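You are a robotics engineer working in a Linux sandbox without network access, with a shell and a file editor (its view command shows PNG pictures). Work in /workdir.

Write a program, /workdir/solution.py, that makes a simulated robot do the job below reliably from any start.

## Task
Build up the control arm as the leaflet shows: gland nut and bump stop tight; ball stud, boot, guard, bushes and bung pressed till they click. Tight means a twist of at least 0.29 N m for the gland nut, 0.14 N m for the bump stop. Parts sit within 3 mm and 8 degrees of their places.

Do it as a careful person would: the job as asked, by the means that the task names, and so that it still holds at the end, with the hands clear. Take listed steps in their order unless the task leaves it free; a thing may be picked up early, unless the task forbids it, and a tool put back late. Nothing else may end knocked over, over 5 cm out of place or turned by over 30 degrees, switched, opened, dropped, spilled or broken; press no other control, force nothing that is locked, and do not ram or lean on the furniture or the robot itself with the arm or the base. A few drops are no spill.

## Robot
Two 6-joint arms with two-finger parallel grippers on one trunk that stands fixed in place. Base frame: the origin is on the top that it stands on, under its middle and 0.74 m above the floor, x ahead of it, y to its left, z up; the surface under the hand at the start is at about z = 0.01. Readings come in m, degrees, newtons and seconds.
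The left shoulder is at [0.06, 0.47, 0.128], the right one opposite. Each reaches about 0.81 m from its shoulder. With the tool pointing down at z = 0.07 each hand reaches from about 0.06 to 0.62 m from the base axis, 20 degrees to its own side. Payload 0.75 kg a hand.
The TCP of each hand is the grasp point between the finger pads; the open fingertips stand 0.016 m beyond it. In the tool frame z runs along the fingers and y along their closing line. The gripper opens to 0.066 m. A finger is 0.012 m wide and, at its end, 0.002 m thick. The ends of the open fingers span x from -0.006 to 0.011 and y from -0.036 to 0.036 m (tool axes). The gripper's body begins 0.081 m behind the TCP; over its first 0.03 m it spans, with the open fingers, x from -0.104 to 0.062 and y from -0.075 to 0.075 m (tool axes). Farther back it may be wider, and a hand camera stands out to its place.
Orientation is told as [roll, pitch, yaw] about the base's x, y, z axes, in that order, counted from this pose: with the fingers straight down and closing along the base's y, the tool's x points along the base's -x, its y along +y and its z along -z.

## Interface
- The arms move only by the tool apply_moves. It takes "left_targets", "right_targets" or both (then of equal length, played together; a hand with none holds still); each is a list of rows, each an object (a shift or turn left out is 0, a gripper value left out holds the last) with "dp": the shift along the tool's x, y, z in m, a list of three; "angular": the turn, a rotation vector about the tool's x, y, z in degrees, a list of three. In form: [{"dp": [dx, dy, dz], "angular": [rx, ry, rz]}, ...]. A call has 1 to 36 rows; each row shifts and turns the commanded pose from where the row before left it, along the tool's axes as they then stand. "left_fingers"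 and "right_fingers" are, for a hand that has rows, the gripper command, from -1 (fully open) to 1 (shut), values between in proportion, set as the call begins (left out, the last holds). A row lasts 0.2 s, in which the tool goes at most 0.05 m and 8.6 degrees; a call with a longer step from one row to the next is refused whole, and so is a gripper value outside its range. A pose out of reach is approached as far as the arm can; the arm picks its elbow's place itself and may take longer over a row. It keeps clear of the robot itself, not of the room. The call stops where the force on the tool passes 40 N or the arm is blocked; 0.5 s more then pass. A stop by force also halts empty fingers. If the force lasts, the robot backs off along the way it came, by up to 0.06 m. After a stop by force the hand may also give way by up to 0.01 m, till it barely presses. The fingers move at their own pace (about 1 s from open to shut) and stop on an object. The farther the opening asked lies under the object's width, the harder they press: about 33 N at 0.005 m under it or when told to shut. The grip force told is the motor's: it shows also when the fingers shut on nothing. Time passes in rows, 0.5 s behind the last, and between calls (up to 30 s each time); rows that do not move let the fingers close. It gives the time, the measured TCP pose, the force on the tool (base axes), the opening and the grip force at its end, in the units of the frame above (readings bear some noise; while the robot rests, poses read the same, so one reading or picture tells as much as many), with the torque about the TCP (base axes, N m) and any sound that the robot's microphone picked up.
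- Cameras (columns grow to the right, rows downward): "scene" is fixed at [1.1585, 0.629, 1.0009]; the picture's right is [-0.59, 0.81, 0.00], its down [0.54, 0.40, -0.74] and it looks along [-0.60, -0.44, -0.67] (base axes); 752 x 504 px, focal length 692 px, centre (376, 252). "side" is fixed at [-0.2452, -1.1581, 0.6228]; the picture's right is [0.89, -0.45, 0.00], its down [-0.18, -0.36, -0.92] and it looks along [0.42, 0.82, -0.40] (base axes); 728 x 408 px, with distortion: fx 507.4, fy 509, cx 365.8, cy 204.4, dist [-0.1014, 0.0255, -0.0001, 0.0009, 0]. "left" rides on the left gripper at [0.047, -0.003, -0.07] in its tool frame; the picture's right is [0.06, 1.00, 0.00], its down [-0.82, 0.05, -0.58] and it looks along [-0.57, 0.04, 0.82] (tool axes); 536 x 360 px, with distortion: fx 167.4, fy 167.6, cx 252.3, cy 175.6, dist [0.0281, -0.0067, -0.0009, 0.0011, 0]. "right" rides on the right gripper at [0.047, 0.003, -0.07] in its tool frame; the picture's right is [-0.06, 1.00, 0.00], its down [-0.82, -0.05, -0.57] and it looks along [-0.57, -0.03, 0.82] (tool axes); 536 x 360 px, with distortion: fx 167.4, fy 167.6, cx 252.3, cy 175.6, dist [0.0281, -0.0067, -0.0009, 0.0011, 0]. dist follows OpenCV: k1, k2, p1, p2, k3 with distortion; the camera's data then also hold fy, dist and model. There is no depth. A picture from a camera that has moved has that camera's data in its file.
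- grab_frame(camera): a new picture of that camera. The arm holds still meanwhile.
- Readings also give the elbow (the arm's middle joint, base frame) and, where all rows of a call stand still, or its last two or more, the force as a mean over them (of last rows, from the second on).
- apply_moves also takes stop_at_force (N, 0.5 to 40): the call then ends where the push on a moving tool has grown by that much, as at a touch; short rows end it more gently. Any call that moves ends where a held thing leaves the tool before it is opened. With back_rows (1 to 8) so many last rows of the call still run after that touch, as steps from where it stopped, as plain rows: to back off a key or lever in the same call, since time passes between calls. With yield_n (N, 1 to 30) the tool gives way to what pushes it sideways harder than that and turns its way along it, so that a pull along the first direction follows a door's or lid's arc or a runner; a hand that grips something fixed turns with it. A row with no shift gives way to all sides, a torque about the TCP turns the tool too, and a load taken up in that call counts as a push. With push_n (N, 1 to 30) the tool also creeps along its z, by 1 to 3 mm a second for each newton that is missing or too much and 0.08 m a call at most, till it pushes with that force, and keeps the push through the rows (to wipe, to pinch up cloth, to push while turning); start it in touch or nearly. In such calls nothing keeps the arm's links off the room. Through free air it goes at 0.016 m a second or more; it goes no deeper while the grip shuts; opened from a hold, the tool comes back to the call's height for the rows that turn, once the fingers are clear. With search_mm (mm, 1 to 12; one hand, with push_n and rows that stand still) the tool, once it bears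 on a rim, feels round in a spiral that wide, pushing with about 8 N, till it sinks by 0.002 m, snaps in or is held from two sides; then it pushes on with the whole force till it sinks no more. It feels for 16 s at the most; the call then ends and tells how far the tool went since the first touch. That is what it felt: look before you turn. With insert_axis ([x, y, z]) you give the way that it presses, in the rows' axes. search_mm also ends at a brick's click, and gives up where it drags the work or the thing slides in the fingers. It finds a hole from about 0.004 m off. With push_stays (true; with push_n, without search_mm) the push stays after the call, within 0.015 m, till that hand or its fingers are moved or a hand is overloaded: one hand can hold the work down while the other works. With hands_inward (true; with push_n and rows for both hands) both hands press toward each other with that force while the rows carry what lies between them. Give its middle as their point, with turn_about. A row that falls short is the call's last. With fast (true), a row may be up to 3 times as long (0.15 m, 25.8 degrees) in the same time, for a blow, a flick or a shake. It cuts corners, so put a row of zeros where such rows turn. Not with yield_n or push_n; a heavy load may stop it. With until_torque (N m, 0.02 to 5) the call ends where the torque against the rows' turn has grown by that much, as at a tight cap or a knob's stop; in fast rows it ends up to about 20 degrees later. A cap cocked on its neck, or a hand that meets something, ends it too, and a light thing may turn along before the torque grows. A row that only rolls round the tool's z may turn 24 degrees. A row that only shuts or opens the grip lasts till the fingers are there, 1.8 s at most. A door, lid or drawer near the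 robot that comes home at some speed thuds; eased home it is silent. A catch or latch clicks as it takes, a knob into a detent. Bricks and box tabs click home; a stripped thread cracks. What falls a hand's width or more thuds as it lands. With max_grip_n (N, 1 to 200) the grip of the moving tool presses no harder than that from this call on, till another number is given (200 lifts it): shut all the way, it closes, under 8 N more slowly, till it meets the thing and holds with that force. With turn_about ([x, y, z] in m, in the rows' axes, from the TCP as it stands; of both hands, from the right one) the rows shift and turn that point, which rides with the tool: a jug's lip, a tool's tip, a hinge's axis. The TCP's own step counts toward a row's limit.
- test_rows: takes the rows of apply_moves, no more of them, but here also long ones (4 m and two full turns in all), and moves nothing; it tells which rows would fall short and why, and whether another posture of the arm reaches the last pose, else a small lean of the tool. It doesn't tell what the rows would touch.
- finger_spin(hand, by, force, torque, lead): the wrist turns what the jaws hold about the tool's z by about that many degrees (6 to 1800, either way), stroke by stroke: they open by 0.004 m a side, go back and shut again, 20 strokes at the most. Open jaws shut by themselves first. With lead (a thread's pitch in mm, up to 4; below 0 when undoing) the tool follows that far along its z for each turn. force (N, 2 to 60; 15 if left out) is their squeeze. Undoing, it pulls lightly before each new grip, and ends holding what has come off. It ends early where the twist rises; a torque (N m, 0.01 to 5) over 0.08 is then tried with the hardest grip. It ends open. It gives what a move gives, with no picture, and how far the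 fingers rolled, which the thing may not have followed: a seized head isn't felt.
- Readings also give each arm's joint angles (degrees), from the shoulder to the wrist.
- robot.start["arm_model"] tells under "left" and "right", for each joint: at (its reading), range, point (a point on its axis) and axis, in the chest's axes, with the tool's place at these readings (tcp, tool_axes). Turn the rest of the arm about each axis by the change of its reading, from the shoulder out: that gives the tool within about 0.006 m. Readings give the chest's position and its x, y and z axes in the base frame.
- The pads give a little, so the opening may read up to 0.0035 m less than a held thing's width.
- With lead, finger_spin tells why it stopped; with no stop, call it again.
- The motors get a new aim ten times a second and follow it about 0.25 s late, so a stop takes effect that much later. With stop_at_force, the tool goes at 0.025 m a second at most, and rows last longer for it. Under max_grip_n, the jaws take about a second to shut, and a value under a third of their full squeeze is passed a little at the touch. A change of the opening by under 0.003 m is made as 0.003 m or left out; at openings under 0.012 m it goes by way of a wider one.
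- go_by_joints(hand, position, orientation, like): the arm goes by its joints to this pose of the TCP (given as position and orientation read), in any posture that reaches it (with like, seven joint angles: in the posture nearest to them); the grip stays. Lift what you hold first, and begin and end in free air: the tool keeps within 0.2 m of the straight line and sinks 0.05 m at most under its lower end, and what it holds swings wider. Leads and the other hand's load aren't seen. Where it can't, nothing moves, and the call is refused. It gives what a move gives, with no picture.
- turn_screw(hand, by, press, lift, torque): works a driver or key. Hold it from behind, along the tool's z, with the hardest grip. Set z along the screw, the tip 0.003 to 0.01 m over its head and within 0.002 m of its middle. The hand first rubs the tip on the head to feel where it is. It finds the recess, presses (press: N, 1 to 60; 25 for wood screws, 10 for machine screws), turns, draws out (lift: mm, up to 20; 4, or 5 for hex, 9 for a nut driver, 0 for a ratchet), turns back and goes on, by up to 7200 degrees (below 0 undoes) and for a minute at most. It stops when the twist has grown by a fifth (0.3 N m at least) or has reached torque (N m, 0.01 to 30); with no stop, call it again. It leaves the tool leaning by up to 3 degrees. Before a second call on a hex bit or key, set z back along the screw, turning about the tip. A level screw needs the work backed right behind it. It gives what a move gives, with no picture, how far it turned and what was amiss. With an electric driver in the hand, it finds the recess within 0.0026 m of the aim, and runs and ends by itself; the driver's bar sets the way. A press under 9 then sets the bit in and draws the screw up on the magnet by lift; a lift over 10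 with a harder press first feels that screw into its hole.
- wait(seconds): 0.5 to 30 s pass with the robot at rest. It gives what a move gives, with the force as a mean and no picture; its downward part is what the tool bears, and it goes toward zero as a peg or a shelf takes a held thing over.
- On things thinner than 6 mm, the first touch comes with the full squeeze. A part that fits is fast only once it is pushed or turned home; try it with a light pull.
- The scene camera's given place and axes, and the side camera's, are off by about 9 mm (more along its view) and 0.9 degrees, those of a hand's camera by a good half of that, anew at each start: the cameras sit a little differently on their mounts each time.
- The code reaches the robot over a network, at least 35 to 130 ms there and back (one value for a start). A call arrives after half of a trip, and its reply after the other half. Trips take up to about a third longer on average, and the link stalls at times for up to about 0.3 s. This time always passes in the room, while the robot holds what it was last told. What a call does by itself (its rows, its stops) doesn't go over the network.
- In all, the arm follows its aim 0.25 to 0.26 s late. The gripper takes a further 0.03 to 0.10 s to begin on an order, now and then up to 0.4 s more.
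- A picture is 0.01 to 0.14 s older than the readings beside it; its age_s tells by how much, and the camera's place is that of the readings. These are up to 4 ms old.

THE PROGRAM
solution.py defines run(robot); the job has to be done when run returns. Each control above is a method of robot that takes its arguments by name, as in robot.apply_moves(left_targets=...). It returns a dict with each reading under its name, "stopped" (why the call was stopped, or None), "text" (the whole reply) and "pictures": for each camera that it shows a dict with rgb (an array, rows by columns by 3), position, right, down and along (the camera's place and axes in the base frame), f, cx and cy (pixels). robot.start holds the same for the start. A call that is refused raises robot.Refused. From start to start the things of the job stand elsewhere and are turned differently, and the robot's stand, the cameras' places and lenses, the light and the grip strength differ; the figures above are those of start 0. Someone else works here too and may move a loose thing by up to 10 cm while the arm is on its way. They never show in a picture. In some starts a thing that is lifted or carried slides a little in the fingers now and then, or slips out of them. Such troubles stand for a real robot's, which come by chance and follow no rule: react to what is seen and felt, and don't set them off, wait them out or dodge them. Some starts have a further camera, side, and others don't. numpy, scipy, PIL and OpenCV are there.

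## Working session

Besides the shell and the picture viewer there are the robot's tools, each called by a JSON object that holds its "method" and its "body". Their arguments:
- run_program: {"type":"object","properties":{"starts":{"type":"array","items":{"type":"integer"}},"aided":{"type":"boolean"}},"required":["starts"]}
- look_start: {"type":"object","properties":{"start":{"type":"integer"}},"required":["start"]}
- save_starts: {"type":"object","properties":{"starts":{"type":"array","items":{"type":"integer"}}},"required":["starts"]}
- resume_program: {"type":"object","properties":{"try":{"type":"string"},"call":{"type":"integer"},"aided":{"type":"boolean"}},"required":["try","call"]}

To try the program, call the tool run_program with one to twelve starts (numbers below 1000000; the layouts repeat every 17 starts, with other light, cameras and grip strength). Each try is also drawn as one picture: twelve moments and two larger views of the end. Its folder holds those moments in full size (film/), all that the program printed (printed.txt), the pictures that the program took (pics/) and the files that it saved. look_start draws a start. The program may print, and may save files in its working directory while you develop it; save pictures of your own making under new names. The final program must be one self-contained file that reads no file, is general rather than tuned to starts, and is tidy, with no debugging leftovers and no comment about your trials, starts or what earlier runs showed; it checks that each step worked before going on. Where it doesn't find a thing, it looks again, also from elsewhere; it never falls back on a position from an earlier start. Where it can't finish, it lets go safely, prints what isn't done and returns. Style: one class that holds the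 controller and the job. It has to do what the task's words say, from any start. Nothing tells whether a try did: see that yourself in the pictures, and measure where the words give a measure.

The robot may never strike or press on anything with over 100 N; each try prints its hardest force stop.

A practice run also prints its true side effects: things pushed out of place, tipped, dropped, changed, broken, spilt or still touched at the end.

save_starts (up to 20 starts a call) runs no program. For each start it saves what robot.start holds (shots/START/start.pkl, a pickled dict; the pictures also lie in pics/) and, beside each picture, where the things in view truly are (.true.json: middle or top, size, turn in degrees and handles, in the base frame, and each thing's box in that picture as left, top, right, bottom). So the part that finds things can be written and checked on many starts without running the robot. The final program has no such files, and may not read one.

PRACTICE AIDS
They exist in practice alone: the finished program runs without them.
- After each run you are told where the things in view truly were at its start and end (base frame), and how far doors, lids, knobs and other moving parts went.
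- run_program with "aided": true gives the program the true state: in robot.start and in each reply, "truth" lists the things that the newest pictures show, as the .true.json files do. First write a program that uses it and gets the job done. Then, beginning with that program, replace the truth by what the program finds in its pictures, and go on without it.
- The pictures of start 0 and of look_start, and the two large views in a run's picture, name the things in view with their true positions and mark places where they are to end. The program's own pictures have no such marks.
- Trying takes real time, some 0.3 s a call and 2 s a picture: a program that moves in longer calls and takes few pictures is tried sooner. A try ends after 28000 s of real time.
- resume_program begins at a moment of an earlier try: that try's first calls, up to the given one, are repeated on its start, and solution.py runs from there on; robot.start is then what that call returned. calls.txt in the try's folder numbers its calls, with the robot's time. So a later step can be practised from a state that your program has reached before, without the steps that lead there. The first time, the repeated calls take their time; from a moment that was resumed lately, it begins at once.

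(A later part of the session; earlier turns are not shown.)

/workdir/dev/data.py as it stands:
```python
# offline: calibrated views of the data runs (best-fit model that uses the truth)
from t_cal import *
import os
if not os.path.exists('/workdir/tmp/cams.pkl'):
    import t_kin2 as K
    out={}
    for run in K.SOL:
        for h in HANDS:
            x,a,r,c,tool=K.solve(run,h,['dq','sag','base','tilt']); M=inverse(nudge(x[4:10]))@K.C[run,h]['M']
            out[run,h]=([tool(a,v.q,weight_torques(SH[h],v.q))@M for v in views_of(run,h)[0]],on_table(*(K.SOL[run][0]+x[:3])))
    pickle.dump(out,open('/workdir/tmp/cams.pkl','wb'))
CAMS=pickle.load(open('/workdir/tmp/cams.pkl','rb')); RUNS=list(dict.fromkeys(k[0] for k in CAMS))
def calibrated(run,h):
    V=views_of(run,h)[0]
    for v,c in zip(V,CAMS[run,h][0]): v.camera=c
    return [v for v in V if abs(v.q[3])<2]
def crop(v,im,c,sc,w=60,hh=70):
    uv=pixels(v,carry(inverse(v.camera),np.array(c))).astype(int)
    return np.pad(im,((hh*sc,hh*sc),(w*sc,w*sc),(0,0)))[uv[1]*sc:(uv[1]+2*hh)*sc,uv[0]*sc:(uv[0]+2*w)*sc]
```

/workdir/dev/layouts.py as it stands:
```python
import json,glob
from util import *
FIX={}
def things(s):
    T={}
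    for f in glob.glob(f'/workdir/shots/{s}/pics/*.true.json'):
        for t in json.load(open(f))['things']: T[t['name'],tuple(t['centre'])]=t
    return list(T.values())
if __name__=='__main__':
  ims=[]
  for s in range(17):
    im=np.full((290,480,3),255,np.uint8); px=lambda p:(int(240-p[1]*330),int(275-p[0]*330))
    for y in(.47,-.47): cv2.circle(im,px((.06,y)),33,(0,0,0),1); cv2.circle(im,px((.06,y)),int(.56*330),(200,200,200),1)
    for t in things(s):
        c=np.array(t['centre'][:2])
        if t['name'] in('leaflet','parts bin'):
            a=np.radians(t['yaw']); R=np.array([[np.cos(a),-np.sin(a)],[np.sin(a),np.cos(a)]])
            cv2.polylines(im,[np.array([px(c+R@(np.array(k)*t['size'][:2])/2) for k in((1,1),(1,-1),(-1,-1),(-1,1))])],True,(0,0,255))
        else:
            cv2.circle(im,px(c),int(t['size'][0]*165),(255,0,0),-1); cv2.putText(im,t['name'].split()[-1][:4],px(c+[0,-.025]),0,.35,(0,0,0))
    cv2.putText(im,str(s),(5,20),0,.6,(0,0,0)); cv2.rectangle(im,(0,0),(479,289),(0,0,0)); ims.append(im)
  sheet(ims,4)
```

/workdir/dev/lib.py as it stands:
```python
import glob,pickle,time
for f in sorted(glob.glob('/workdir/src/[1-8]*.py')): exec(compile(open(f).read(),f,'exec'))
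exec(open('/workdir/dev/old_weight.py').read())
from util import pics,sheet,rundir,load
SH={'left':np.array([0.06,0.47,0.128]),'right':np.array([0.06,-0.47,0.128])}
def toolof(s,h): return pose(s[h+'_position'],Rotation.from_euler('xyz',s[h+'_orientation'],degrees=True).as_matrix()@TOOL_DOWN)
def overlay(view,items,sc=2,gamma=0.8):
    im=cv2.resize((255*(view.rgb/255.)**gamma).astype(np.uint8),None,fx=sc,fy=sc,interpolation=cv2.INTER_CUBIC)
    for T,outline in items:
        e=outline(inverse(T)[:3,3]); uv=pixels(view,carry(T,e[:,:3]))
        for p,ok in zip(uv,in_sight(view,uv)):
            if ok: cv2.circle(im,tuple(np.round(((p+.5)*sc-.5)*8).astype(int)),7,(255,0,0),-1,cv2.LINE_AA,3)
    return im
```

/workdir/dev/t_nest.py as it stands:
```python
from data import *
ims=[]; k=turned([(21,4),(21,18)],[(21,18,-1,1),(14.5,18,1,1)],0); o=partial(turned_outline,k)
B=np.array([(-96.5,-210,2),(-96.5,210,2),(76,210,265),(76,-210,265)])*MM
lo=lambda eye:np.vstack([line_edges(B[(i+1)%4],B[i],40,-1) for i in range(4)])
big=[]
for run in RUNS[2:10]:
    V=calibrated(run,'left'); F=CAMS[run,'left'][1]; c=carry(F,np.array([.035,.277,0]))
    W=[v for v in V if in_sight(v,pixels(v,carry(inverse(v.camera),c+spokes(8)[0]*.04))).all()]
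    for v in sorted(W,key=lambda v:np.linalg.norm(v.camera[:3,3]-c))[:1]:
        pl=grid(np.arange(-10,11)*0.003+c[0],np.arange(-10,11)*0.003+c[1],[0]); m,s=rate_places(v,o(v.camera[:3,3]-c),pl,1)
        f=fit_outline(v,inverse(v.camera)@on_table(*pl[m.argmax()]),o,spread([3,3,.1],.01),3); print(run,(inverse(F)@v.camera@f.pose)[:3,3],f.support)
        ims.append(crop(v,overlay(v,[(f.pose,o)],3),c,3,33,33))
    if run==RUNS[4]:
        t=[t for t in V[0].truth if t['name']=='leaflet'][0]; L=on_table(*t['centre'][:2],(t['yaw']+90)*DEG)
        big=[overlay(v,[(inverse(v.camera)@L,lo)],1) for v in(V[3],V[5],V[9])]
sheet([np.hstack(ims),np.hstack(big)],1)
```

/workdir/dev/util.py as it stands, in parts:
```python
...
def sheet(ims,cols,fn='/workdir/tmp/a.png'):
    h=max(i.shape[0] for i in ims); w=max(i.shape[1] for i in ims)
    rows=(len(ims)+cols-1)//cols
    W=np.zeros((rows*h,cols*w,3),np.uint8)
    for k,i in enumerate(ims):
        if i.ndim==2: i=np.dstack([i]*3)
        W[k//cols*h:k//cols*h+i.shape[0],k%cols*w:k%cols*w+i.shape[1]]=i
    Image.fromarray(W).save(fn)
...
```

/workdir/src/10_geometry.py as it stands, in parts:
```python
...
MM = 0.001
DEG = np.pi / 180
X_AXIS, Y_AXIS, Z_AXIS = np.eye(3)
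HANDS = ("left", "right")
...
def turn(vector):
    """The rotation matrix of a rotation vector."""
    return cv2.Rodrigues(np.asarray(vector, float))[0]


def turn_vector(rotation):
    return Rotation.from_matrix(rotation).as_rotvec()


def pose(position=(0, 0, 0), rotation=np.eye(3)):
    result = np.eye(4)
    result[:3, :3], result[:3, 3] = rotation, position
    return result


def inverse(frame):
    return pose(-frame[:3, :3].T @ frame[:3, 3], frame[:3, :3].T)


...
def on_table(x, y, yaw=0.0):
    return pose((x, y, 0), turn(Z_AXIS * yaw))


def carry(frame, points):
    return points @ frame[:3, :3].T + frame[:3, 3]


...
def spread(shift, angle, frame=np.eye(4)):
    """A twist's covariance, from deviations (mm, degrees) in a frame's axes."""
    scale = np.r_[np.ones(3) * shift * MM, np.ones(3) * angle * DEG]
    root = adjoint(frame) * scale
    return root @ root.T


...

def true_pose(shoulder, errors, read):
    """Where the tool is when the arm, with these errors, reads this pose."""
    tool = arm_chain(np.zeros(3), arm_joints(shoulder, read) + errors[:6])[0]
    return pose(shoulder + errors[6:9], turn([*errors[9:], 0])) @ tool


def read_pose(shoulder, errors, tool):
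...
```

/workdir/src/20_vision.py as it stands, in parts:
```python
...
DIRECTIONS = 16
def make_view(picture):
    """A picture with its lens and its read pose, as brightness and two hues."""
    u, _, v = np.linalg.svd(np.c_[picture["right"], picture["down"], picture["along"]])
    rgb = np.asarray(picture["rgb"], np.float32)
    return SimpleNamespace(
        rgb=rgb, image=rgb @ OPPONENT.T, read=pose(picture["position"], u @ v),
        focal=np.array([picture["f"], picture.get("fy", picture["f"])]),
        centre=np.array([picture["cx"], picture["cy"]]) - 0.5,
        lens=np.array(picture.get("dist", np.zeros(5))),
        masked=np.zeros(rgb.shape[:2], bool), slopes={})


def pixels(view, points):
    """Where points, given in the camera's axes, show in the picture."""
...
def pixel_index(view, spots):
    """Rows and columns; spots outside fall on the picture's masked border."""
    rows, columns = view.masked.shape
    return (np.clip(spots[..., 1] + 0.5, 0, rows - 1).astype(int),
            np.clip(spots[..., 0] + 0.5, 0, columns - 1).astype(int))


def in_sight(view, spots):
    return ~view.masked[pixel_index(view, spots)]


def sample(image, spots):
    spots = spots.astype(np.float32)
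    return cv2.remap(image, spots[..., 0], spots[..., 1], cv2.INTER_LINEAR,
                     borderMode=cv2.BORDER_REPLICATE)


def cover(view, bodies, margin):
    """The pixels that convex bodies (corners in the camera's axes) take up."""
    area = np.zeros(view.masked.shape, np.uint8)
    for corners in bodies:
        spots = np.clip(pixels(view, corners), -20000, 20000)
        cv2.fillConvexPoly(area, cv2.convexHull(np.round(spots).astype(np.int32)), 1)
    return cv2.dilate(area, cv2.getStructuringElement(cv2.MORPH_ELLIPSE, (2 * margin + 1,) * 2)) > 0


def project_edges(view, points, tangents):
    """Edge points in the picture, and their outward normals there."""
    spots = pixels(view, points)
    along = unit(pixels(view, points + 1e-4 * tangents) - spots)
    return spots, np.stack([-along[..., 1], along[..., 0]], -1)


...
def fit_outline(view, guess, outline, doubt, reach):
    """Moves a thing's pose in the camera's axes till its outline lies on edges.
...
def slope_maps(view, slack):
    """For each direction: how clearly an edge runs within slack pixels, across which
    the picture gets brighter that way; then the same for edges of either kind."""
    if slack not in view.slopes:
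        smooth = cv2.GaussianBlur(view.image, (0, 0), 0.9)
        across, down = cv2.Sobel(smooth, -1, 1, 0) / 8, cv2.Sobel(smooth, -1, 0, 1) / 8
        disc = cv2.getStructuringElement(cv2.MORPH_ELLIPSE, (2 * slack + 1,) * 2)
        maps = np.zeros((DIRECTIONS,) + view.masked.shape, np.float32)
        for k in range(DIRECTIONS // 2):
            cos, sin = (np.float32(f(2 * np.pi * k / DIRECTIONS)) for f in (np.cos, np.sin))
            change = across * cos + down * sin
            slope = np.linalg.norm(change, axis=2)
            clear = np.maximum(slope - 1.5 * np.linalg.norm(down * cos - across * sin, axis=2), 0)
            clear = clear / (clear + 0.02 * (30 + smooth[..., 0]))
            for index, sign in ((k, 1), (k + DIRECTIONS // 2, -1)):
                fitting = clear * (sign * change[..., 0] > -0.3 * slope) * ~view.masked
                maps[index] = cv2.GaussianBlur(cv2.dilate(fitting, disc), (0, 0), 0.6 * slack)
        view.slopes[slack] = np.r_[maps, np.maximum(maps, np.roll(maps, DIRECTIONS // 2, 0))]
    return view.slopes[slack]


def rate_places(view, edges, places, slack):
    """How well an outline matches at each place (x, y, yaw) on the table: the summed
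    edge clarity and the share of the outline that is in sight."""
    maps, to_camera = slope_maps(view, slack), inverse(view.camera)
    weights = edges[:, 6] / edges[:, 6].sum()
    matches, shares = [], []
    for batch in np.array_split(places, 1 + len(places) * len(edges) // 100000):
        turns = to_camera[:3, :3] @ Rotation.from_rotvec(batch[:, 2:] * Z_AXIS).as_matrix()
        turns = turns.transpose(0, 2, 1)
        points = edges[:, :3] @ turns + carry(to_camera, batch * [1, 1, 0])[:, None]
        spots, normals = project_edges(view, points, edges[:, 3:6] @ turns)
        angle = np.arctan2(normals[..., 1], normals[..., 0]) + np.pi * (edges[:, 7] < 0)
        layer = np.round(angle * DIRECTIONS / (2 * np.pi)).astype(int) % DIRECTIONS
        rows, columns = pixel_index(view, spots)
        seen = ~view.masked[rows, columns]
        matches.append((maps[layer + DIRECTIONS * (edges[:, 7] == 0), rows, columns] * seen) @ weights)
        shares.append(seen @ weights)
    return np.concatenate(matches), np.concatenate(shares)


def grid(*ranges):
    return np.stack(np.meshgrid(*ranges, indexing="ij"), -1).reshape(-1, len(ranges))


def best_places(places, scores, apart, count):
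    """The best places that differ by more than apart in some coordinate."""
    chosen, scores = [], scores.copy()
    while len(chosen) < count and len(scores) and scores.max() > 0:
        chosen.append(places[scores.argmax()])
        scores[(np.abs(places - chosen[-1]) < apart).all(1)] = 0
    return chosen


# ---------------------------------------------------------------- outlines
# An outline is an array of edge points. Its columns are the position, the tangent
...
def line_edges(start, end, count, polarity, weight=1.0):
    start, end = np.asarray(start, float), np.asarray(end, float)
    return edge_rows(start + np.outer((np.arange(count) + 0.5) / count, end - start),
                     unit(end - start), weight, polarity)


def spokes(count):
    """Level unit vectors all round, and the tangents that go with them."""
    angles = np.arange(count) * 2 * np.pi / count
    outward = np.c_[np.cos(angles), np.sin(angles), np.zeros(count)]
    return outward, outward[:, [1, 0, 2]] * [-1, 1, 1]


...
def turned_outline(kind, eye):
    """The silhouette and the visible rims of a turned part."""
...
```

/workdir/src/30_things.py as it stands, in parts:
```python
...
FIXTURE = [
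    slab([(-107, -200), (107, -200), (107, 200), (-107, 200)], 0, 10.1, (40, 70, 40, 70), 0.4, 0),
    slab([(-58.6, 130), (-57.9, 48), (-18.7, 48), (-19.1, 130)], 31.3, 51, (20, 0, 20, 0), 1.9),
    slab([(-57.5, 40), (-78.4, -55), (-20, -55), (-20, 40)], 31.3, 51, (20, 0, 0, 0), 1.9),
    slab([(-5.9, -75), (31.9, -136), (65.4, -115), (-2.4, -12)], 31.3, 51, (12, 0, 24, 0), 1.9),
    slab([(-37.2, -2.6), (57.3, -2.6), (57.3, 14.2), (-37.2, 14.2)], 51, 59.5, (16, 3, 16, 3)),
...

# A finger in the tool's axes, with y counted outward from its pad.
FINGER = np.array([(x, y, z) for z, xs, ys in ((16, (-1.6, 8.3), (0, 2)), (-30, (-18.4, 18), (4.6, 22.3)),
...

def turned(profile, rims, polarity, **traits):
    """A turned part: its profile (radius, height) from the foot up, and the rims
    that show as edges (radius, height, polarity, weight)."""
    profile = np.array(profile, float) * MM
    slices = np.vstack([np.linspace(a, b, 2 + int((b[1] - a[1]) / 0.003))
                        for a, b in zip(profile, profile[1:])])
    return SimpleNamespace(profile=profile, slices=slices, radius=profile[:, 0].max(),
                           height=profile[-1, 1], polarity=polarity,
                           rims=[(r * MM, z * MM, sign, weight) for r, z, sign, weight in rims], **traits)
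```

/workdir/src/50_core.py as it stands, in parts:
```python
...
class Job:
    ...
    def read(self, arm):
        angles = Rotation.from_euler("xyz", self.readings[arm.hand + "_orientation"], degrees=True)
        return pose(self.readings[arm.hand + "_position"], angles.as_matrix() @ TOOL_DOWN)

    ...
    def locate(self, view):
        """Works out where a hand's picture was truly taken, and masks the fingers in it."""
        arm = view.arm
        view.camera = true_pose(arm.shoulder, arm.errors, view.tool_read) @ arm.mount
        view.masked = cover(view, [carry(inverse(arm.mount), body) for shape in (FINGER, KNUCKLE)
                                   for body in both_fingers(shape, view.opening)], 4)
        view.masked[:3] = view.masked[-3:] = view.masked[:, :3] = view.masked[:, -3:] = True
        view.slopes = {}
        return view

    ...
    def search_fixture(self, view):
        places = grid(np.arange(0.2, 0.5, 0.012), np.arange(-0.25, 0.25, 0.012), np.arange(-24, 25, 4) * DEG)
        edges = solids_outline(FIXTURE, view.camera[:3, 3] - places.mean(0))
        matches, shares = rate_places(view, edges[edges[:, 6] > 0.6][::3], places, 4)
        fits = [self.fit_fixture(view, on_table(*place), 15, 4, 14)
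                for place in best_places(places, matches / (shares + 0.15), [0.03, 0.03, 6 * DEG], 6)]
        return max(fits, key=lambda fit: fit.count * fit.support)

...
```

View /workdir/start0/pics/000_scene.png

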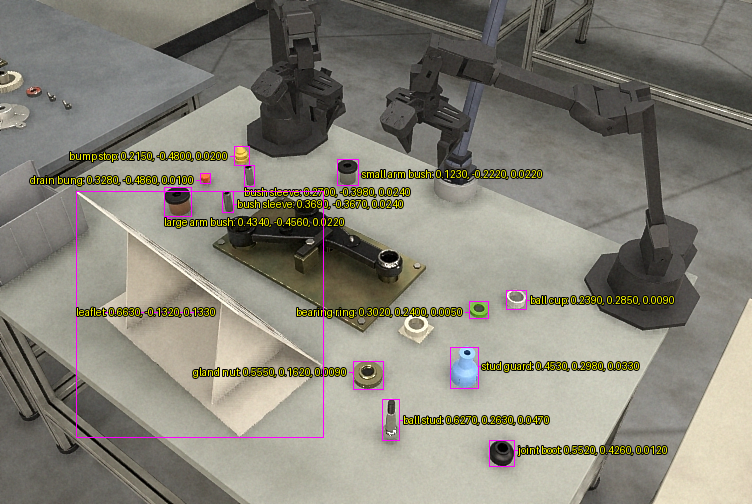

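```bash
cd /workdir/dev; python3 layouts.py; cp ../tmp/a.png ../tmp/layouts.png; cat t_cal.py; sed -i "s/t=\[t for t in V\[0\].truth if t\['name'\]=='leaflet'\]\[0\]/t=[t for v in V for t in v.truth or [] if t['name']=='leaflet'][0]/" t_nest.py; python3 t_nest.py
```

```text
from lib import *
import sys
def views_of(run,h):
    V=[]
    for e in pics(run):
        if e['cam']==h:
            v=make_view(e['pic']); v.tool=toolof(e['state'],h); v.opening=e['state'][h+'_gripper_width']; v.tag=e['tag']; v.h=h; v.truth=e['truth']; v.force=e['state'][h+'_ft_force']+e['state'][h+'_ft_torque']; V.append(v)
    Ms=[inverse(v.tool)@v.read for v in V]; M0=Ms[0]@nudge(np.median([twist_of(inverse(Ms[0])@M) for M in Ms],0))
    med=make_view(dict(e['pic'] if e['cam']==h else [x for x in pics(run) if x['cam']==h][0]['pic'],rgb=np.percentile([v.rgb for v in V if v.opening>0.065][:6],70,axis=0)))
    f=fit_outline(med,inverse(M0),partial(finger_outline,0.066),spread([4,4,7],0.35,M0),25)
    M=inverse(f.pose)
    for v in V:
        v.q=arm_joints(SH[h],v.read@inverse(M0)); v.camera=v.read@inverse(M0)@M
        v.masked=cover(v,[carry(f.pose,b) for p in(FINGER,KNUCKLE) for b in both_fingers(p,v.opening)],4)
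        v.masked[:3]=v.masked[-3:]=True; v.masked[:,:3]=v.masked[:,-3:]=True
    return V,M0,M,f
fo=partial(solids_outline,FIXTURE)
def first(v):
    places=grid(np.arange(0.2,0.5,0.012),np.arange(-0.25,0.25,0.012),np.arange(-24,25,4)*DEG)
    e=fo(v.camera[:3,3]-[0.34,0,0]); e=e[e[:,6]>0.6][::3]
    m,s=rate_places(v,e,places,4)
    best=None
    for p in best_places(places,m/(s+0.15),[0.03,0.03,6*DEG],6):
        G=inverse(v.camera)@on_table(*p)
        f=fit_outline(v,G,fo,spread(10,4,inverse(G))+spread([20,20,1],[1,1,4]),14)
        if best is None or f.count*f.support>best.count*best.support: best=f
    v.slopes={}
    return best
if __name__=='__main__':
  out={}
  for run in [(4,0),(4,17)]+[(5,s) for s in [1,2,4,5,6,8,9,10,11,12,14,16]]:
    for h in HANDS:
        t=time.time(); V,M0,M,ff=views_of(run,h)
        k=1 if run[0]==4 else 4
        f=first(V[k]); s=f'{run} {h} fing {ff.support:.2f} first {f.support:.2f}/{f.count:.0f} |'
        F=V[k].camera@f.pose; rec=[]
        for v in V:
            G=inverse(v.camera)@F
            g=fit_outline(v,G,fo,spread(6,1.5,inverse(G)),14)
            if g.count>60:
                g=fit_outline(v,g.pose,fo,spread(20,5,inverse(G)),4); s+=f' {g.support:.2f}'
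                if g.support>0.6: rec.append(dict(q=v.q,T=g.pose,K=g.knowledge,n=g.count,force=v.force,i=V.index(v) if False else [id(x) for x in V].index(id(v))))
        out[run,h]=dict(M0=M0,M=M,KM=ff.knowledge,rec=rec,F=F)
        print(s[:130],round(time.time()-t,1))
  pickle.dump(out,open('/workdir/tmp/cal.pkl','wb'))
  ims=[]
  for v in (V[4],V[11],V[13]):
    im=v.rgb.copy(); im[v.masked,0]+=60; ims.append(np.clip(im,0,255).astype(np.uint8))
  sheet(ims,3)
(5, 1) [0.0427 0.2765 0.    ] 0.781667334126063
(5, 2) [0.0427 0.2752 0.    ] 0.8981427987517161
(5, 4) [0.043  0.2754 0.    ] 0.9457857650585735
(5, 5) [0.0423 0.275  0.    ] 0.8710242199026145
(5, 6) [0.0413 0.2753 0.    ] 0.6708531334578375
(5, 8) [0.0423 0.2754 0.    ] 0.6555203244757928
(5, 9) [0.0425 0.2751 0.    ] 0.8770905772405632
(5, 10) [0.0438 0.2768 0.    ] 0.7192405731046767
```

View /workdir/tmp/layouts.png

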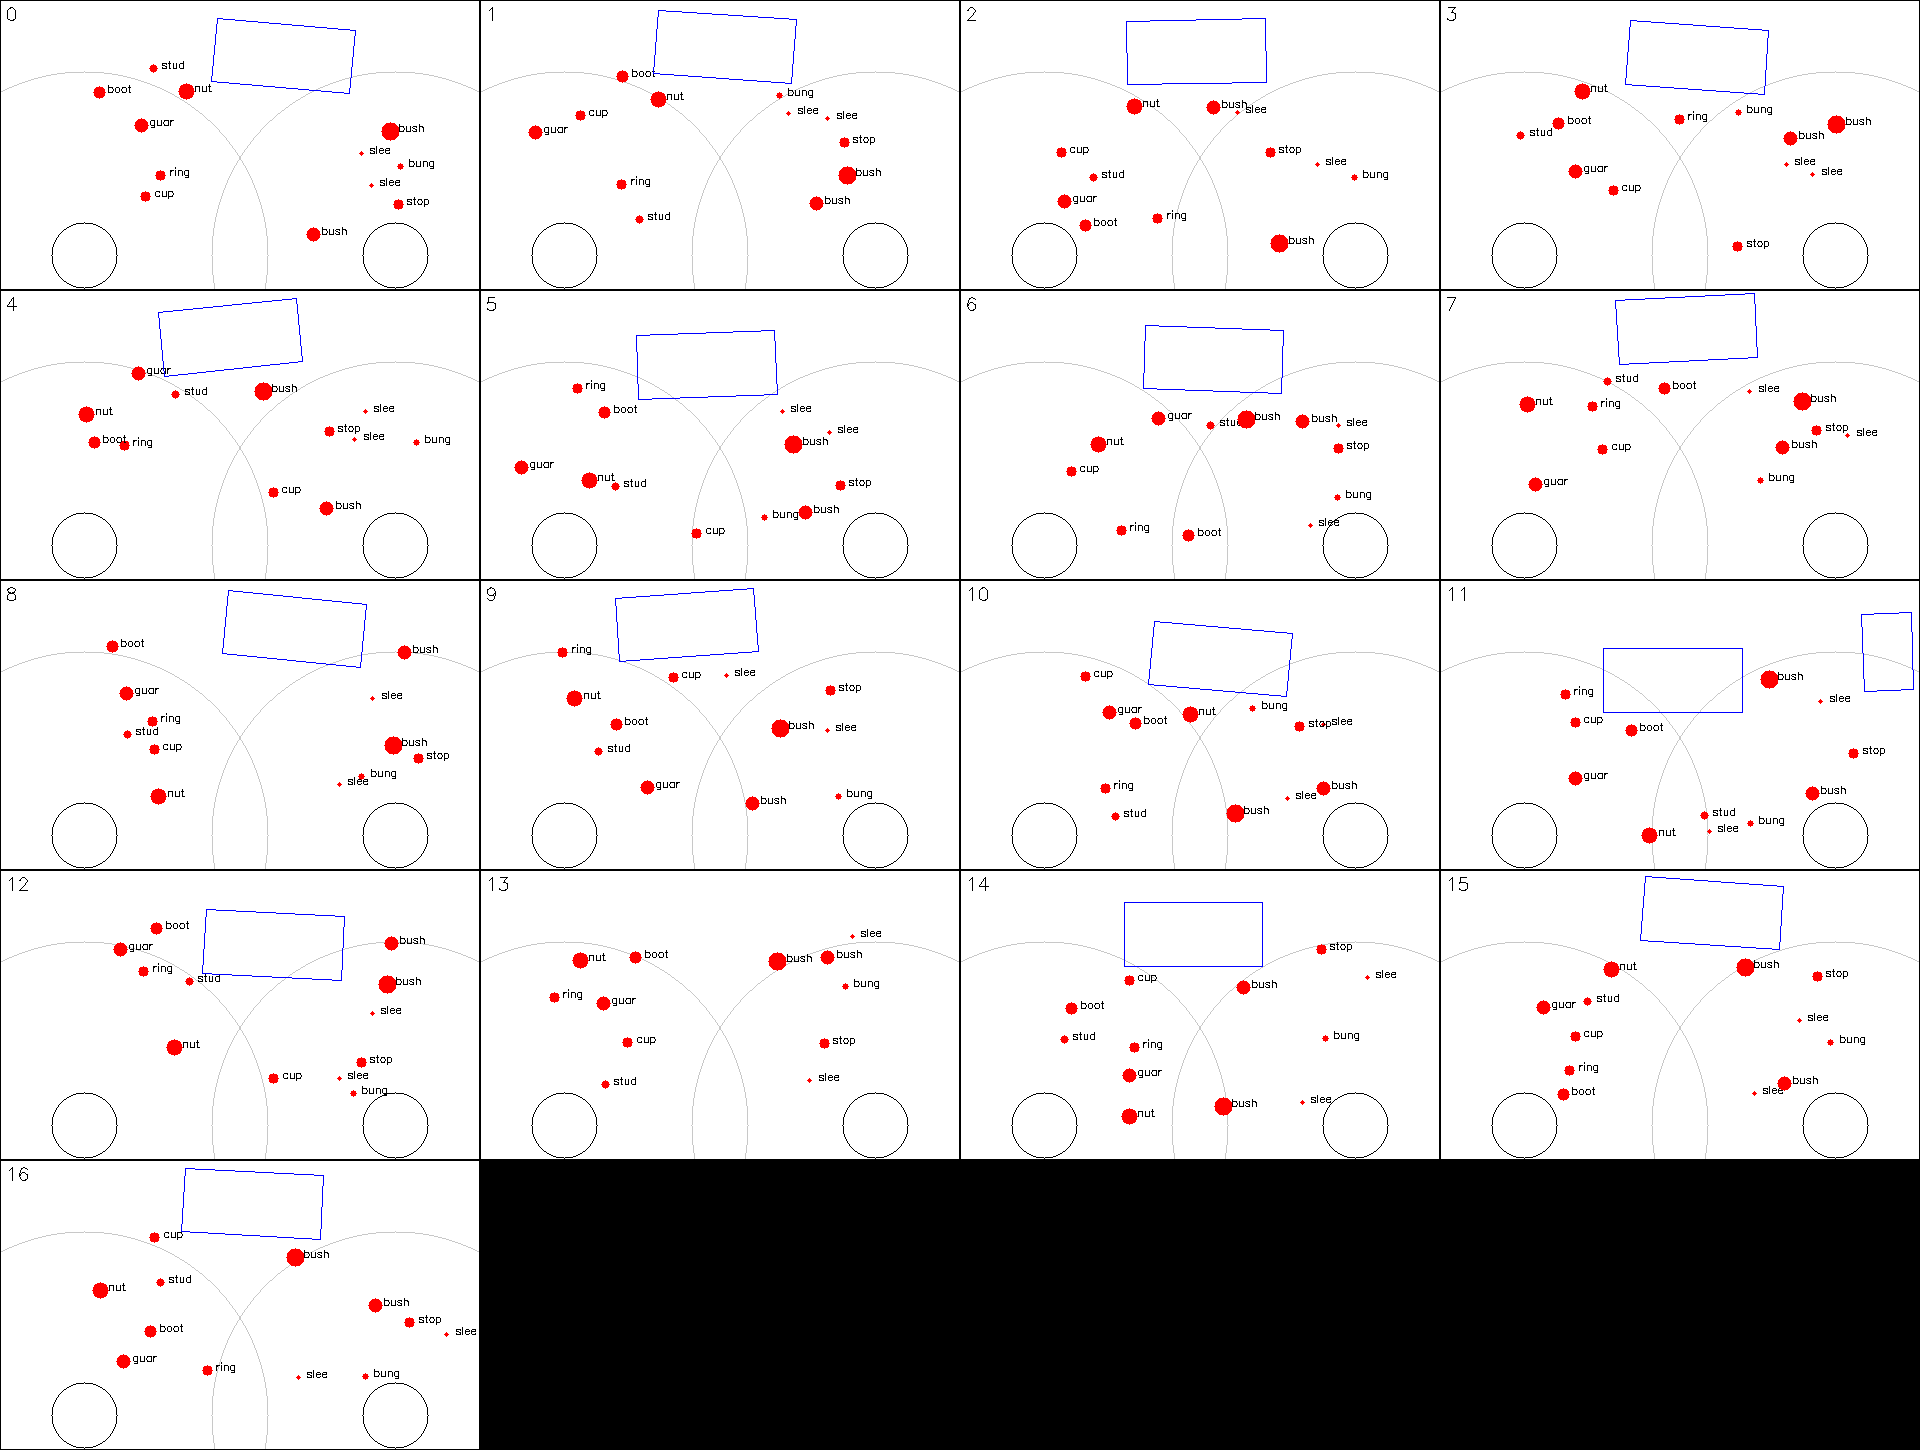

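View /workdir/tmp/a.png

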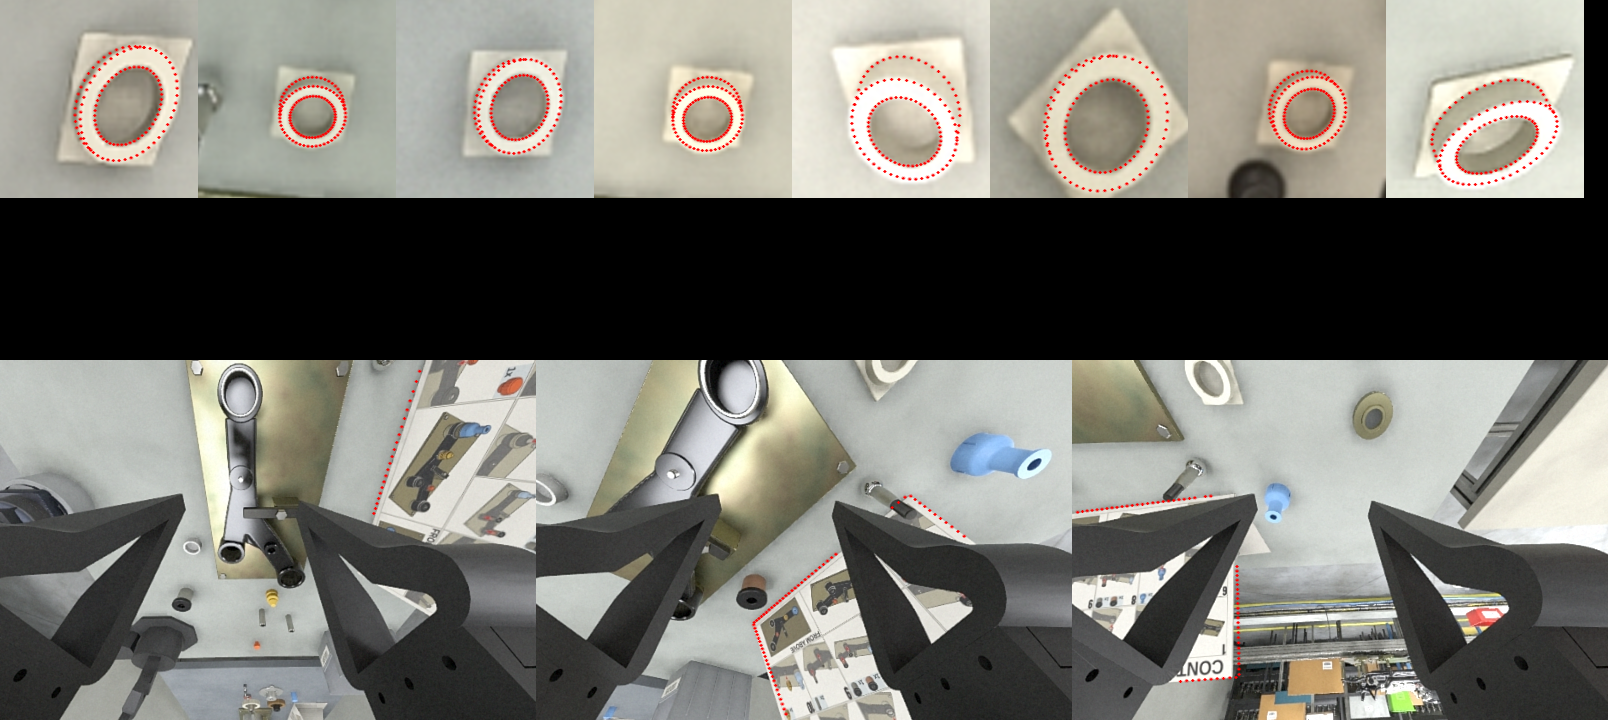

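```bash
cd /workdir
python3 - <<'E'
import re
s=open('src/30_things.py').read()
i=s.index('def turned(')
s=s[:i]+'''def turned(profile, rims, polarity, paint, tint):
    """A turned thing: its profile (radius, height) from the foot up, the rims that show
    as edges (radius, height, polarity, weight), and a circle on it whose tint lies
    within the given bounds."""
    profile = np.array(profile, float) * MM
    slices = np.vstack([np.linspace(a, b, 2 + int((b[1] - a[1]) / 0.003))
                        for a, b in zip(profile, profile[1:])])
    return SimpleNamespace(profile=profile, slices=slices, radius=profile[:, 0].max(),
                           height=profile[-1, 1], polarity=polarity,
                           rims=[(r * MM, z * MM, sign, weight) for r, z, sign, weight in rims],
                           paint=circles(np.array([paint]) * MM), tint=np.transpose(tint))


def circles(rings):
    """Points on circles (radius, height) round the z axis."""
    return (spokes(12)[0][:, None] * rings[:, :1] + rings[:, 1:] * Z_AXIS).reshape(-1, 3)


'''
s=s.replace('# A finger in the','''# The leaflet leans back on its stand; its axes start under its middle, with x behind it.
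LEAFLET = np.array([(-96.5, 210, 2), (-96.5, -210, 2), (76, -210, 265), (76, 210, 265),
                    (96.5, 210, 0), (96.5, -210, 0)]) * MM
LEAFLET_EDGES = np.vstack([line_edges(LEAFLET[k], LEAFLET[(k + 1) % 4], count, -1)
                           for k, count in enumerate((24, 16, 8, 16))])

# A finger in the''')
open('src/30_things.py','w').write(s)
E
cat > src/35_parts.py <<'E'
GREY = (-0.04, 0.07), (-0.05, 0.1)
KINDS = {
    "ball cup": turned([(17.5, 0), (17.9, 17)], [(17.9, 17, -1, 1), (14, 17, 1, 1)], 0,
                       (16, 17), [(0, 0.5), *GREY]),
    "ball stud": turned([(4, 0), (8.2, 2), (11.4, 5.3), (13.3, 9.2), (13.9, 13.3), (13.3, 17.4), (11.4, 21.3),
                         (7.6, 25), (7.4, 48), (5.9, 70), (5.1, 70.1), (5.1, 93)], [], 0,
                        (1, 82), [(-1.6, -0.4), *GREY]),
    "bearing ring": turned([(17.7, 0), (17.8, 9)], [(10.5, 9, 1, 1)], 0,
                           (14, 8), [(-0.9, -0.1), (-0.5, -0.25), (-1.2, -0.5)]),
    "gland nut": turned([(25.8, 0), (25.8, 12.5), (15.2, 12.6), (15.2, 17)], [(11.4, 17, 1, 0.5)], 0,
                        (21, 10), [(-1, 0.4), (0.01, 0.07), (-0.35, 0)]),
    "joint boot": turned([(18.4, 0), (18.5, 9), (19.4, 12), (17.1, 17), (12, 21), (11.6, 23)], [], 1,
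                         (13, 10), [(-2.7, -0.7), *GREY]),
    "stud guard": turned([(23.3, 0), (22, 25), (17.8, 31), (10, 36.5), (10, 63), (13.3, 63.1), (13.3, 66.4)],
                         [(5.2, 66.4, 1, 2)], 0, (17, 18), [(-0.4, 0.2), (-0.32, -0.2), (0.2, 0.36)]),
    "large arm bush": turned([(22.4, 0), (23, 36), (27.8, 36.1), (27.8, 43), (26.6, 44.5)], [(9.4, 44.5, 1, 1)], 1,
                             (22, 41), [(-1.8, -0.6), *GREY]),
    "small arm bush": turned([(18.4, 0), (19, 36), (23.8, 36.1), (23.8, 43), (22.6, 44.5)], [(9.4, 44.5, 1, 1)], 1,
                             (19, 41), [(-1.8, -0.6), *GREY]),
    "bush sleeve": turned([(8.7, 0), (8.8, 48)], [(5.85, 48, 1, 2)], 1,
                          (1.5, 46), [(-2.7, -0.2), (-0.03, 0.2), (-0.3, 0.08)]),
    "bump stop": turned([(17.2, 0), (17.2, 10), (13, 11), (15.6, 14), (15.6, 22), (11, 23), (12.8, 26.5), (6, 40)],
                        [], 0, (9, 12), [(-0.9, 0.1), (0.1, 0.26), (-1.2, -0.55)]),
    "drain bung": turned([(5.5, 0), (6.5, 10), (11.2, 10.1), (11.2, 18.5), (10.2, 20)], [], 0,
                         (6, 15), [(-0.7, 0.1), (0.38, 0.8), (-0.55, -0.15)]),
    "nest": turned([(21, 4), (21, 18)], [(21, 18, -1, 1), (14.5, 18, 1, 1)], 0, (18, 18), [(0, 0.5), *GREY]),
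}


E
cat > src/40_finding.py <<'E'
# ---------------------------------------------------------------- finding

TINTS = np.array([[1 / 3, 1 / 3, 1 / 3], [1, -1, 0], [0, -1, 1]], np.float32)
FARTHEST = 0.42


def tints(view):
    """Brightness, redness and blueness, as log ratios to the table's colour."""
    if view.tints is None:
        logs = np.log(view.rgb + 12)
        view.tints = (logs - np.median(logs[~view.masked][::7], 0)) @ TINTS.T
    return view.tints


def shows(view, points):
    """Where points of the room show in a view."""
    return pixels(view, carry(inverse(view.camera), points))


def covered(view, points):
    return in_sight(view, shows(view, points)) & (np.linalg.norm(points - view.camera[:3, 3], axis=-1) < FARTHEST)


def bare(view, points):
    """Which points a view shows with nothing but plain table round them."""
    busy = (slope_maps(view, 2).max(0) > 0.4) | (np.abs(tints(view)) > (0.45, 0.12, 0.2)).any(2) | view.masked
    room = cv2.distanceTransform(np.uint8(~busy), cv2.DIST_L2, 3)[pixel_index(view, shows(view, points))]
    return covered(view, points) & (room * carry(inverse(view.camera), points)[:, 2] > 0.016 * view.focal[0])


def tint_match(view, kind, place):
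    """How well the colour at a place suits a kind, from 0 to 1."""
    spots = shows(view, carry(place, kind.paint))
    spots = spots[in_sight(view, spots)]
    if len(spots) < 3:
        return 0.5
    tint = np.median(sample(tints(view), spots[None])[0], 0)
    excess = (tint - np.clip(tint, *kind.tint)) / (0.3, 0.1, 0.2)
    return 1 / (1 + excess @ excess)


def level(place, like):
    """A fitted place, set back to the height and the tilt of another."""
    swing = turn_vector(place[:3, :3] @ like[:3, :3].T)[2]
    return pose((*place[:2, 3], like[2, 3]), turn(Z_AXIS * swing) @ like[:3, :3])


def examine(views, name, place, shift=3):
    """Fits a kind near a place in each view, and scores how well it is borne out."""
    kind, places, weights, scores = KINDS[name], [place], [1e-9], [0.0]
    middle = carry(place, Z_AXIS * kind.height / 2)
    swing = 0.01 if abs(place[2, 2]) > 0.99 else 8
    doubt = spread([shift, shift, 0.7], [0.2, 0.2, swing], inverse(place) @ pose(middle))
    for view in views:
        distance = np.linalg.norm(view.camera[:3, 3] - middle)
        if covered(view, middle):
            fit = fit_outline(view, inverse(view.camera) @ place, partial(turned_outline, kind), doubt,
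                              2 + shift * MM * view.focal[0] / distance)
            places.append(level(view.camera @ fit.pose, place))
            weights.append(fit.seen / distance ** 2)
            scores.append(fit.support * tint_match(view, kind, places[-1]) * min(0.4 + fit.seen, 1))
    return SimpleNamespace(name=name, kind=kind, pose=places[np.argmax(np.multiply(weights, scores))],
                           score=np.average(scores, weights=weights))


def find_things(views, points, wanted):
    """The likeliest places, among points, of things given by name and attitude."""
    middles = points + 6 * MM * Z_AXIS
    points = points[np.any([covered(view, middles) for view in views], 0)
                    & ~np.any([bare(view, middles) for view in views], 0)]
    tiles = np.unique(np.floor(points / 0.06), axis=0, return_inverse=True)[1].ravel()
    ratings = np.zeros((len(wanted), len(points)))
    for tile in (tiles == number for number in np.unique(tiles)):
        centre = points[tile].mean(0)
        merits = [covered(view, points[tile] + 0.02 * Z_AXIS).mean() / np.linalg.norm(view.camera[:3, 3] - centre)
                  for view in views]
        nearest = [views[k] for k in np.argsort(merits)[-4:] if merits[k]]
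        for rating, (name, attitude) in zip(ratings, wanted):
            sums = np.zeros((2, tile.sum()))
            for view in nearest:
                edges = turned_outline(KINDS[name], carry(inverse(attitude), view.camera[:3, 3] - centre))[::2]
                sums += rate_places(view, edges, shifted(attitude, points[tile]), 2)
            rating[tile] = sums[0] / (sums[1] + 0.3)
    found = []
    for name in dict(wanted):
        rows = np.flatnonzero([name == other for other, _ in wanted])
        for k in best_places(points, ratings[rows].max(0), 0.025, 8, 0.3):
            found.append(examine(views, name, pose(points[k]) @ wanted[rows[ratings[rows, k].argmax()]][1]))
    return [thing for thing in found if thing.score > 0.3]


def find_leaflet(views):
    """The leaflet's pose, or None if its board doesn't show."""
    best = np.array([0.6, 0, 0])
    for counts, step, slack in (((16, 26, 6), 0.012, 4), ((5, 5, 4), 0.003, 2)):
        places = best + grid(*[np.arange(-n, n + 1) for n in counts]) * step * [1, 1, 4]
        matches, shares = sum(rate_places(view, LEAFLET_EDGES, level_poses(places), slack) for view in views)
        scores = matches / (shares + 0.5)
        best = places[scores.argmax()]
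    return on_table(*best), scores.max()


E
python3 - <<'E'
s=open('/workdir/src/20_vision.py').read()
a=s.index('def rate_places'); b=s.index('def grid(')
s=s[:a]+'''def rate_places(view, edges, places, slack):
    """How well an outline matches at each of many poses: the summed edge clarity and
    the share of the outline that is in sight."""
    maps, weights, results = slope_maps(view, slack), edges[:, 6] / edges[:, 6].sum(), []
    for batch in np.array_split(inverse(view.camera) @ places, 1 + len(places) * len(edges) // 50000):
        turns = batch[:, :3, :3].transpose(0, 2, 1)
        spots, normals = project_edges(view, edges[:, :3] @ turns + batch[:, None, :3, 3], edges[:, 3:6] @ turns)
        angle = np.arctan2(normals[..., 1], normals[..., 0]) + np.pi * (edges[:, 7] < 0)
        layer = np.round(angle * DIRECTIONS / (2 * np.pi)).astype(int) % DIRECTIONS
        rows, columns = pixel_index(view, spots)
        seen = ~view.masked[rows, columns]
        clarity = maps[layer + DIRECTIONS * (edges[:, 7] == 0), rows, columns] / 255
        results.append([(clarity * seen) @ weights, seen @ weights])
    return np.hstack(results)


'''+s[b:]
a=s.index('def best_places'); b=s.index('# ---------------------------------------------------------------- outlines')
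s=s[:a]+'''def best_places(places, scores, apart, count, least=0.0):
    """The indices of the best places that differ by more than apart in some coordinate."""
    chosen, scores = [], scores.copy()
    while len(chosen) < count and len(scores) and scores.max() > least:
        chosen.append(scores.argmax())
        scores[(np.abs(places - places[chosen[-1]]) < apart).all(1)] = 0
    return chosen


'''+s[b:]
s=s.replace("view.masked.shape, np.float32)\n        for k in range(DIRECTIONS // 2)","view.masked.shape, np.uint8)\n        for k in range(DIRECTIONS // 2)").replace("maps[index] = cv2.GaussianBlur","maps[index] = 255 * cv2.GaussianBlur").replace("slopes={})","slopes={}, tints=None)")
open('/workdir/src/20_vision.py','w').write(s)
s=open('/workdir/src/10_geometry.py').read()
s=s.replace('''def carry(''','''def shifted(frame, shifts):
    """A stack of poses: a frame moved by each of the shifts."""
    frames = np.tile(frame, (len(shifts), 1, 1))
    frames[:, :3, 3] += shifts
    return frames


def level_poses(places):
    """A stack of poses on the table, from rows of x, y and yaw."""
    frames = shifted(np.eye(4), places * [1, 1, 0])
    frames[:, :3, :3] = Rotation.from_rotvec(places * Z_AXIS).as_matrix()
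    return frames


def carry(''').replace("\n\n\n\n\ndef true_pose","\n\n\ndef true_pose")
open('/workdir/src/10_geometry.py','w').write(s)
s=open('/workdir/src/50_core.py').read()
s=s.replace("[::3], places, 4)","[::3], level_poses(places), 4)").replace("on_table(*place), 15, 4, 14)\n                for place in","on_table(*places[k]), 15, 4, 14)\n                for k in").replace("view.slopes = {}","view.slopes, view.tints = {}, None")
open('/workdir/src/50_core.py','w').write(s)
E
sed -i 's/slope_maps(view, 2).max(0) > 0.4/slope_maps(view, 2).max(0) > 100/' src/40_finding.py
cat > dev/t_find.py <<'E'
from data import *
def solid_corners(s):
    if hasattr(s,'radius'): return s.centre+circles(np.array([[s.radius,s.foot],[s.radius,s.top]]))
    return np.r_[s.corners+s.foot*Z_AXIS,s.corners+s.top*Z_AXIS]
def setup(run):
    V=[v for h in HANDS for v in calibrated(run,h)[:9]]; F=CAMS[run,'left'][1]
    T={}
    for v in V:
        for t in v.truth or []: T[t['name'],tuple(np.round(t['centre'],2))]=t
    return V,F,list(T.values())
if __name__=='__main__':
  for run in RUNS[2:][int(sys.argv[1])::2]:
    V,F,T=setup(run); t0=time.process_time()
    L,sc=find_leaflet([V[k] for k in(2,3,4,7,11,12,13,16)]); t1=time.process_time()
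    e=[(np.round((L[:2,3]-t['centre'][:2])*1e3),round(np.arctan2(L[1,0],L[0,0])/DEG-t['yaw']-90,1)) for t in T if t['name']=='leaflet']
    for v in V:
        v.masked|=cover(v,[carry(inverse(v.camera)@F,solid_corners(s)) for s in FIXTURE]+[carry(inverse(v.camera)@L,LEAFLET)],2); v.slopes={}
    pts=grid(np.arange(0,0.76,0.004),np.arange(-0.72,0.72,0.004),[0])
    found=find_things(V,pts,[(n,np.eye(4)) for n in KINDS]); t2=time.process_time()
    T.append(dict(name='nest',centre=carry(F,np.array([.0425,.2755,0]))))
    s=''
    for t in T:
        if t['name'] not in KINDS: continue
        near=[f for f in found if np.linalg.norm(f.pose[:2,3]-t['centre'][:2])<0.025]
        own=max([f.score for f in near if f.name==t['name'] and np.linalg.norm(f.pose[:2,3]-t['centre'][:2])<0.007]+[0]); riv=max([(f.score,f.name) for f in near if f.name!=t['name']]+[(0,'')])
        if own<0.65 or own-riv[0]<0.12: s+=f" {t['name']} {own:.2f} ({riv[1]} {riv[0]:.2f});"
    fp=[(f.name,f.pose[:2,3].round(2).tolist(),round(float(f.score),2)) for f in found if f.score>0.5 and min(np.linalg.norm(f.pose[:2,3]-t['centre'][:2]) for t in T)>0.025]
    print(run,'leaf',round(sc,2),e,'t',round(t1-t0),round(t2-t1),s,'FP',fp,flush=True)
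E
cd dev; export OMP_NUM_THREADS=1 OPENBLAS_NUM_THREADS=1; python3 t_find.py 0 > ../tmp/o0 2>&1 & python3 t_find.py 1; wait; cat ../tmp/o0
```

```text
(5, 2) leaf 0.64 [(array([ 2., -2.]), np.float64(-0.3))] t 5 19  ball stud 0.54 (bush sleeve 0.41); FP [('gland nut', [0.58, -0.5], 0.56)]
(5, 5) leaf 0.63 [(array([0., 2.]), np.float64(0.1))] t 5 17  ball stud 0.57 ( 0.00); FP [('ball stud', [0.44, -0.62], 0.5), ('bush sleeve', [0.23, -0.67], 0.51)]
(5, 8) leaf 0.65 [(array([2., 0.]), np.float64(-0.2))] t 4 19  FP [('ball stud', [0.23, 0.59], 0.51)]
(5, 10) leaf 0.63 [(array([ 0., -1.]), np.float64(-1.2))] t 5 21  FP []
(5, 12) leaf 0.65 [(array([-24.,   3.]), np.float64(2.3))] t 5 17  FP [('bush sleeve', [0.2, 0.57], 0.55)]
(5, 16) leaf 0.65 [(array([4., 2.]), np.float64(-0.4))] t 4 19  FP [('ball stud', [0.22, 0.58], 0.51), ('bush sleeve', [0.2, 0.57], 0.58)]
(5, 1) leaf 0.65 [(array([4., 0.]), np.float64(-0.1))] t 5 17  FP []
(5, 4) leaf 0.63 [(array([ 3., -2.]), np.float64(-0.5))] t 4 18  ball stud 0.31 ( 0.00); FP []
(5, 6) leaf 0.63 [(array([ 1., -1.]), np.float64(-0.1))] t 4 20  FP [('bush sleeve', [0.22, 0.59], 0.53)]
(5, 9) leaf 0.65 [(array([2., 1.]), np.float64(0.8))] t 5 20  ball stud 0.47 (bush sleeve 0.56); drain bung 0.62 ( 0.00); FP [('ball stud', [0.22, -0.58], 0.53)]
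(5, 11) leaf 0.6 [(array([ 0., -4.]), np.float64(-0.7))] t 5 17  ball stud 0.51 (bush sleeve 0.50); FP [('ball stud', [0.47, 0.59], 0.57)]
(5, 14) leaf 0.61 [(array([-1.,  1.]), np.float64(0.0))] t 4 20  ball stud 0.64 (bush sleeve 0.51); FP []
```

```bash
cd /workdir/dev; cat > t_stud.py <<'E'
from t_find import *
name=sys.argv[1]; k=KINDS[name]; o=partial(turned_outline,k); ims=[]
for run in [(5,2),(5,4),(5,9),(5,11),(5,14),(4,0)]:
    V,F,T=setup(run)
    if run==(4,0): V=calibrated(run,'left')
    c=np.array([t for t in T if t['name']==name][0]['centre'])
    W=sorted([v for v in V if covered(v,c)],key=lambda v:np.linalg.norm(v.camera[:3,3]-c))[:2]
    for v in W:
        f=fit_outline(v,inverse(v.camera)@on_table(*c[:2]),o,spread([3,3,.7],.2),4)
        a=crop(v,overlay(v,[],2),c,2,50,50); b=crop(v,overlay(v,[(f.pose,o)],2),c,2,50,50).copy(); cv2.putText(b,'%.2f'%f.support,(2,14),0,.5,(255,255,0)); ims+=[a,b]
sheet(ims,8)
E
python3 t_stud.py "ball stud"
```

```text
(no output)
```

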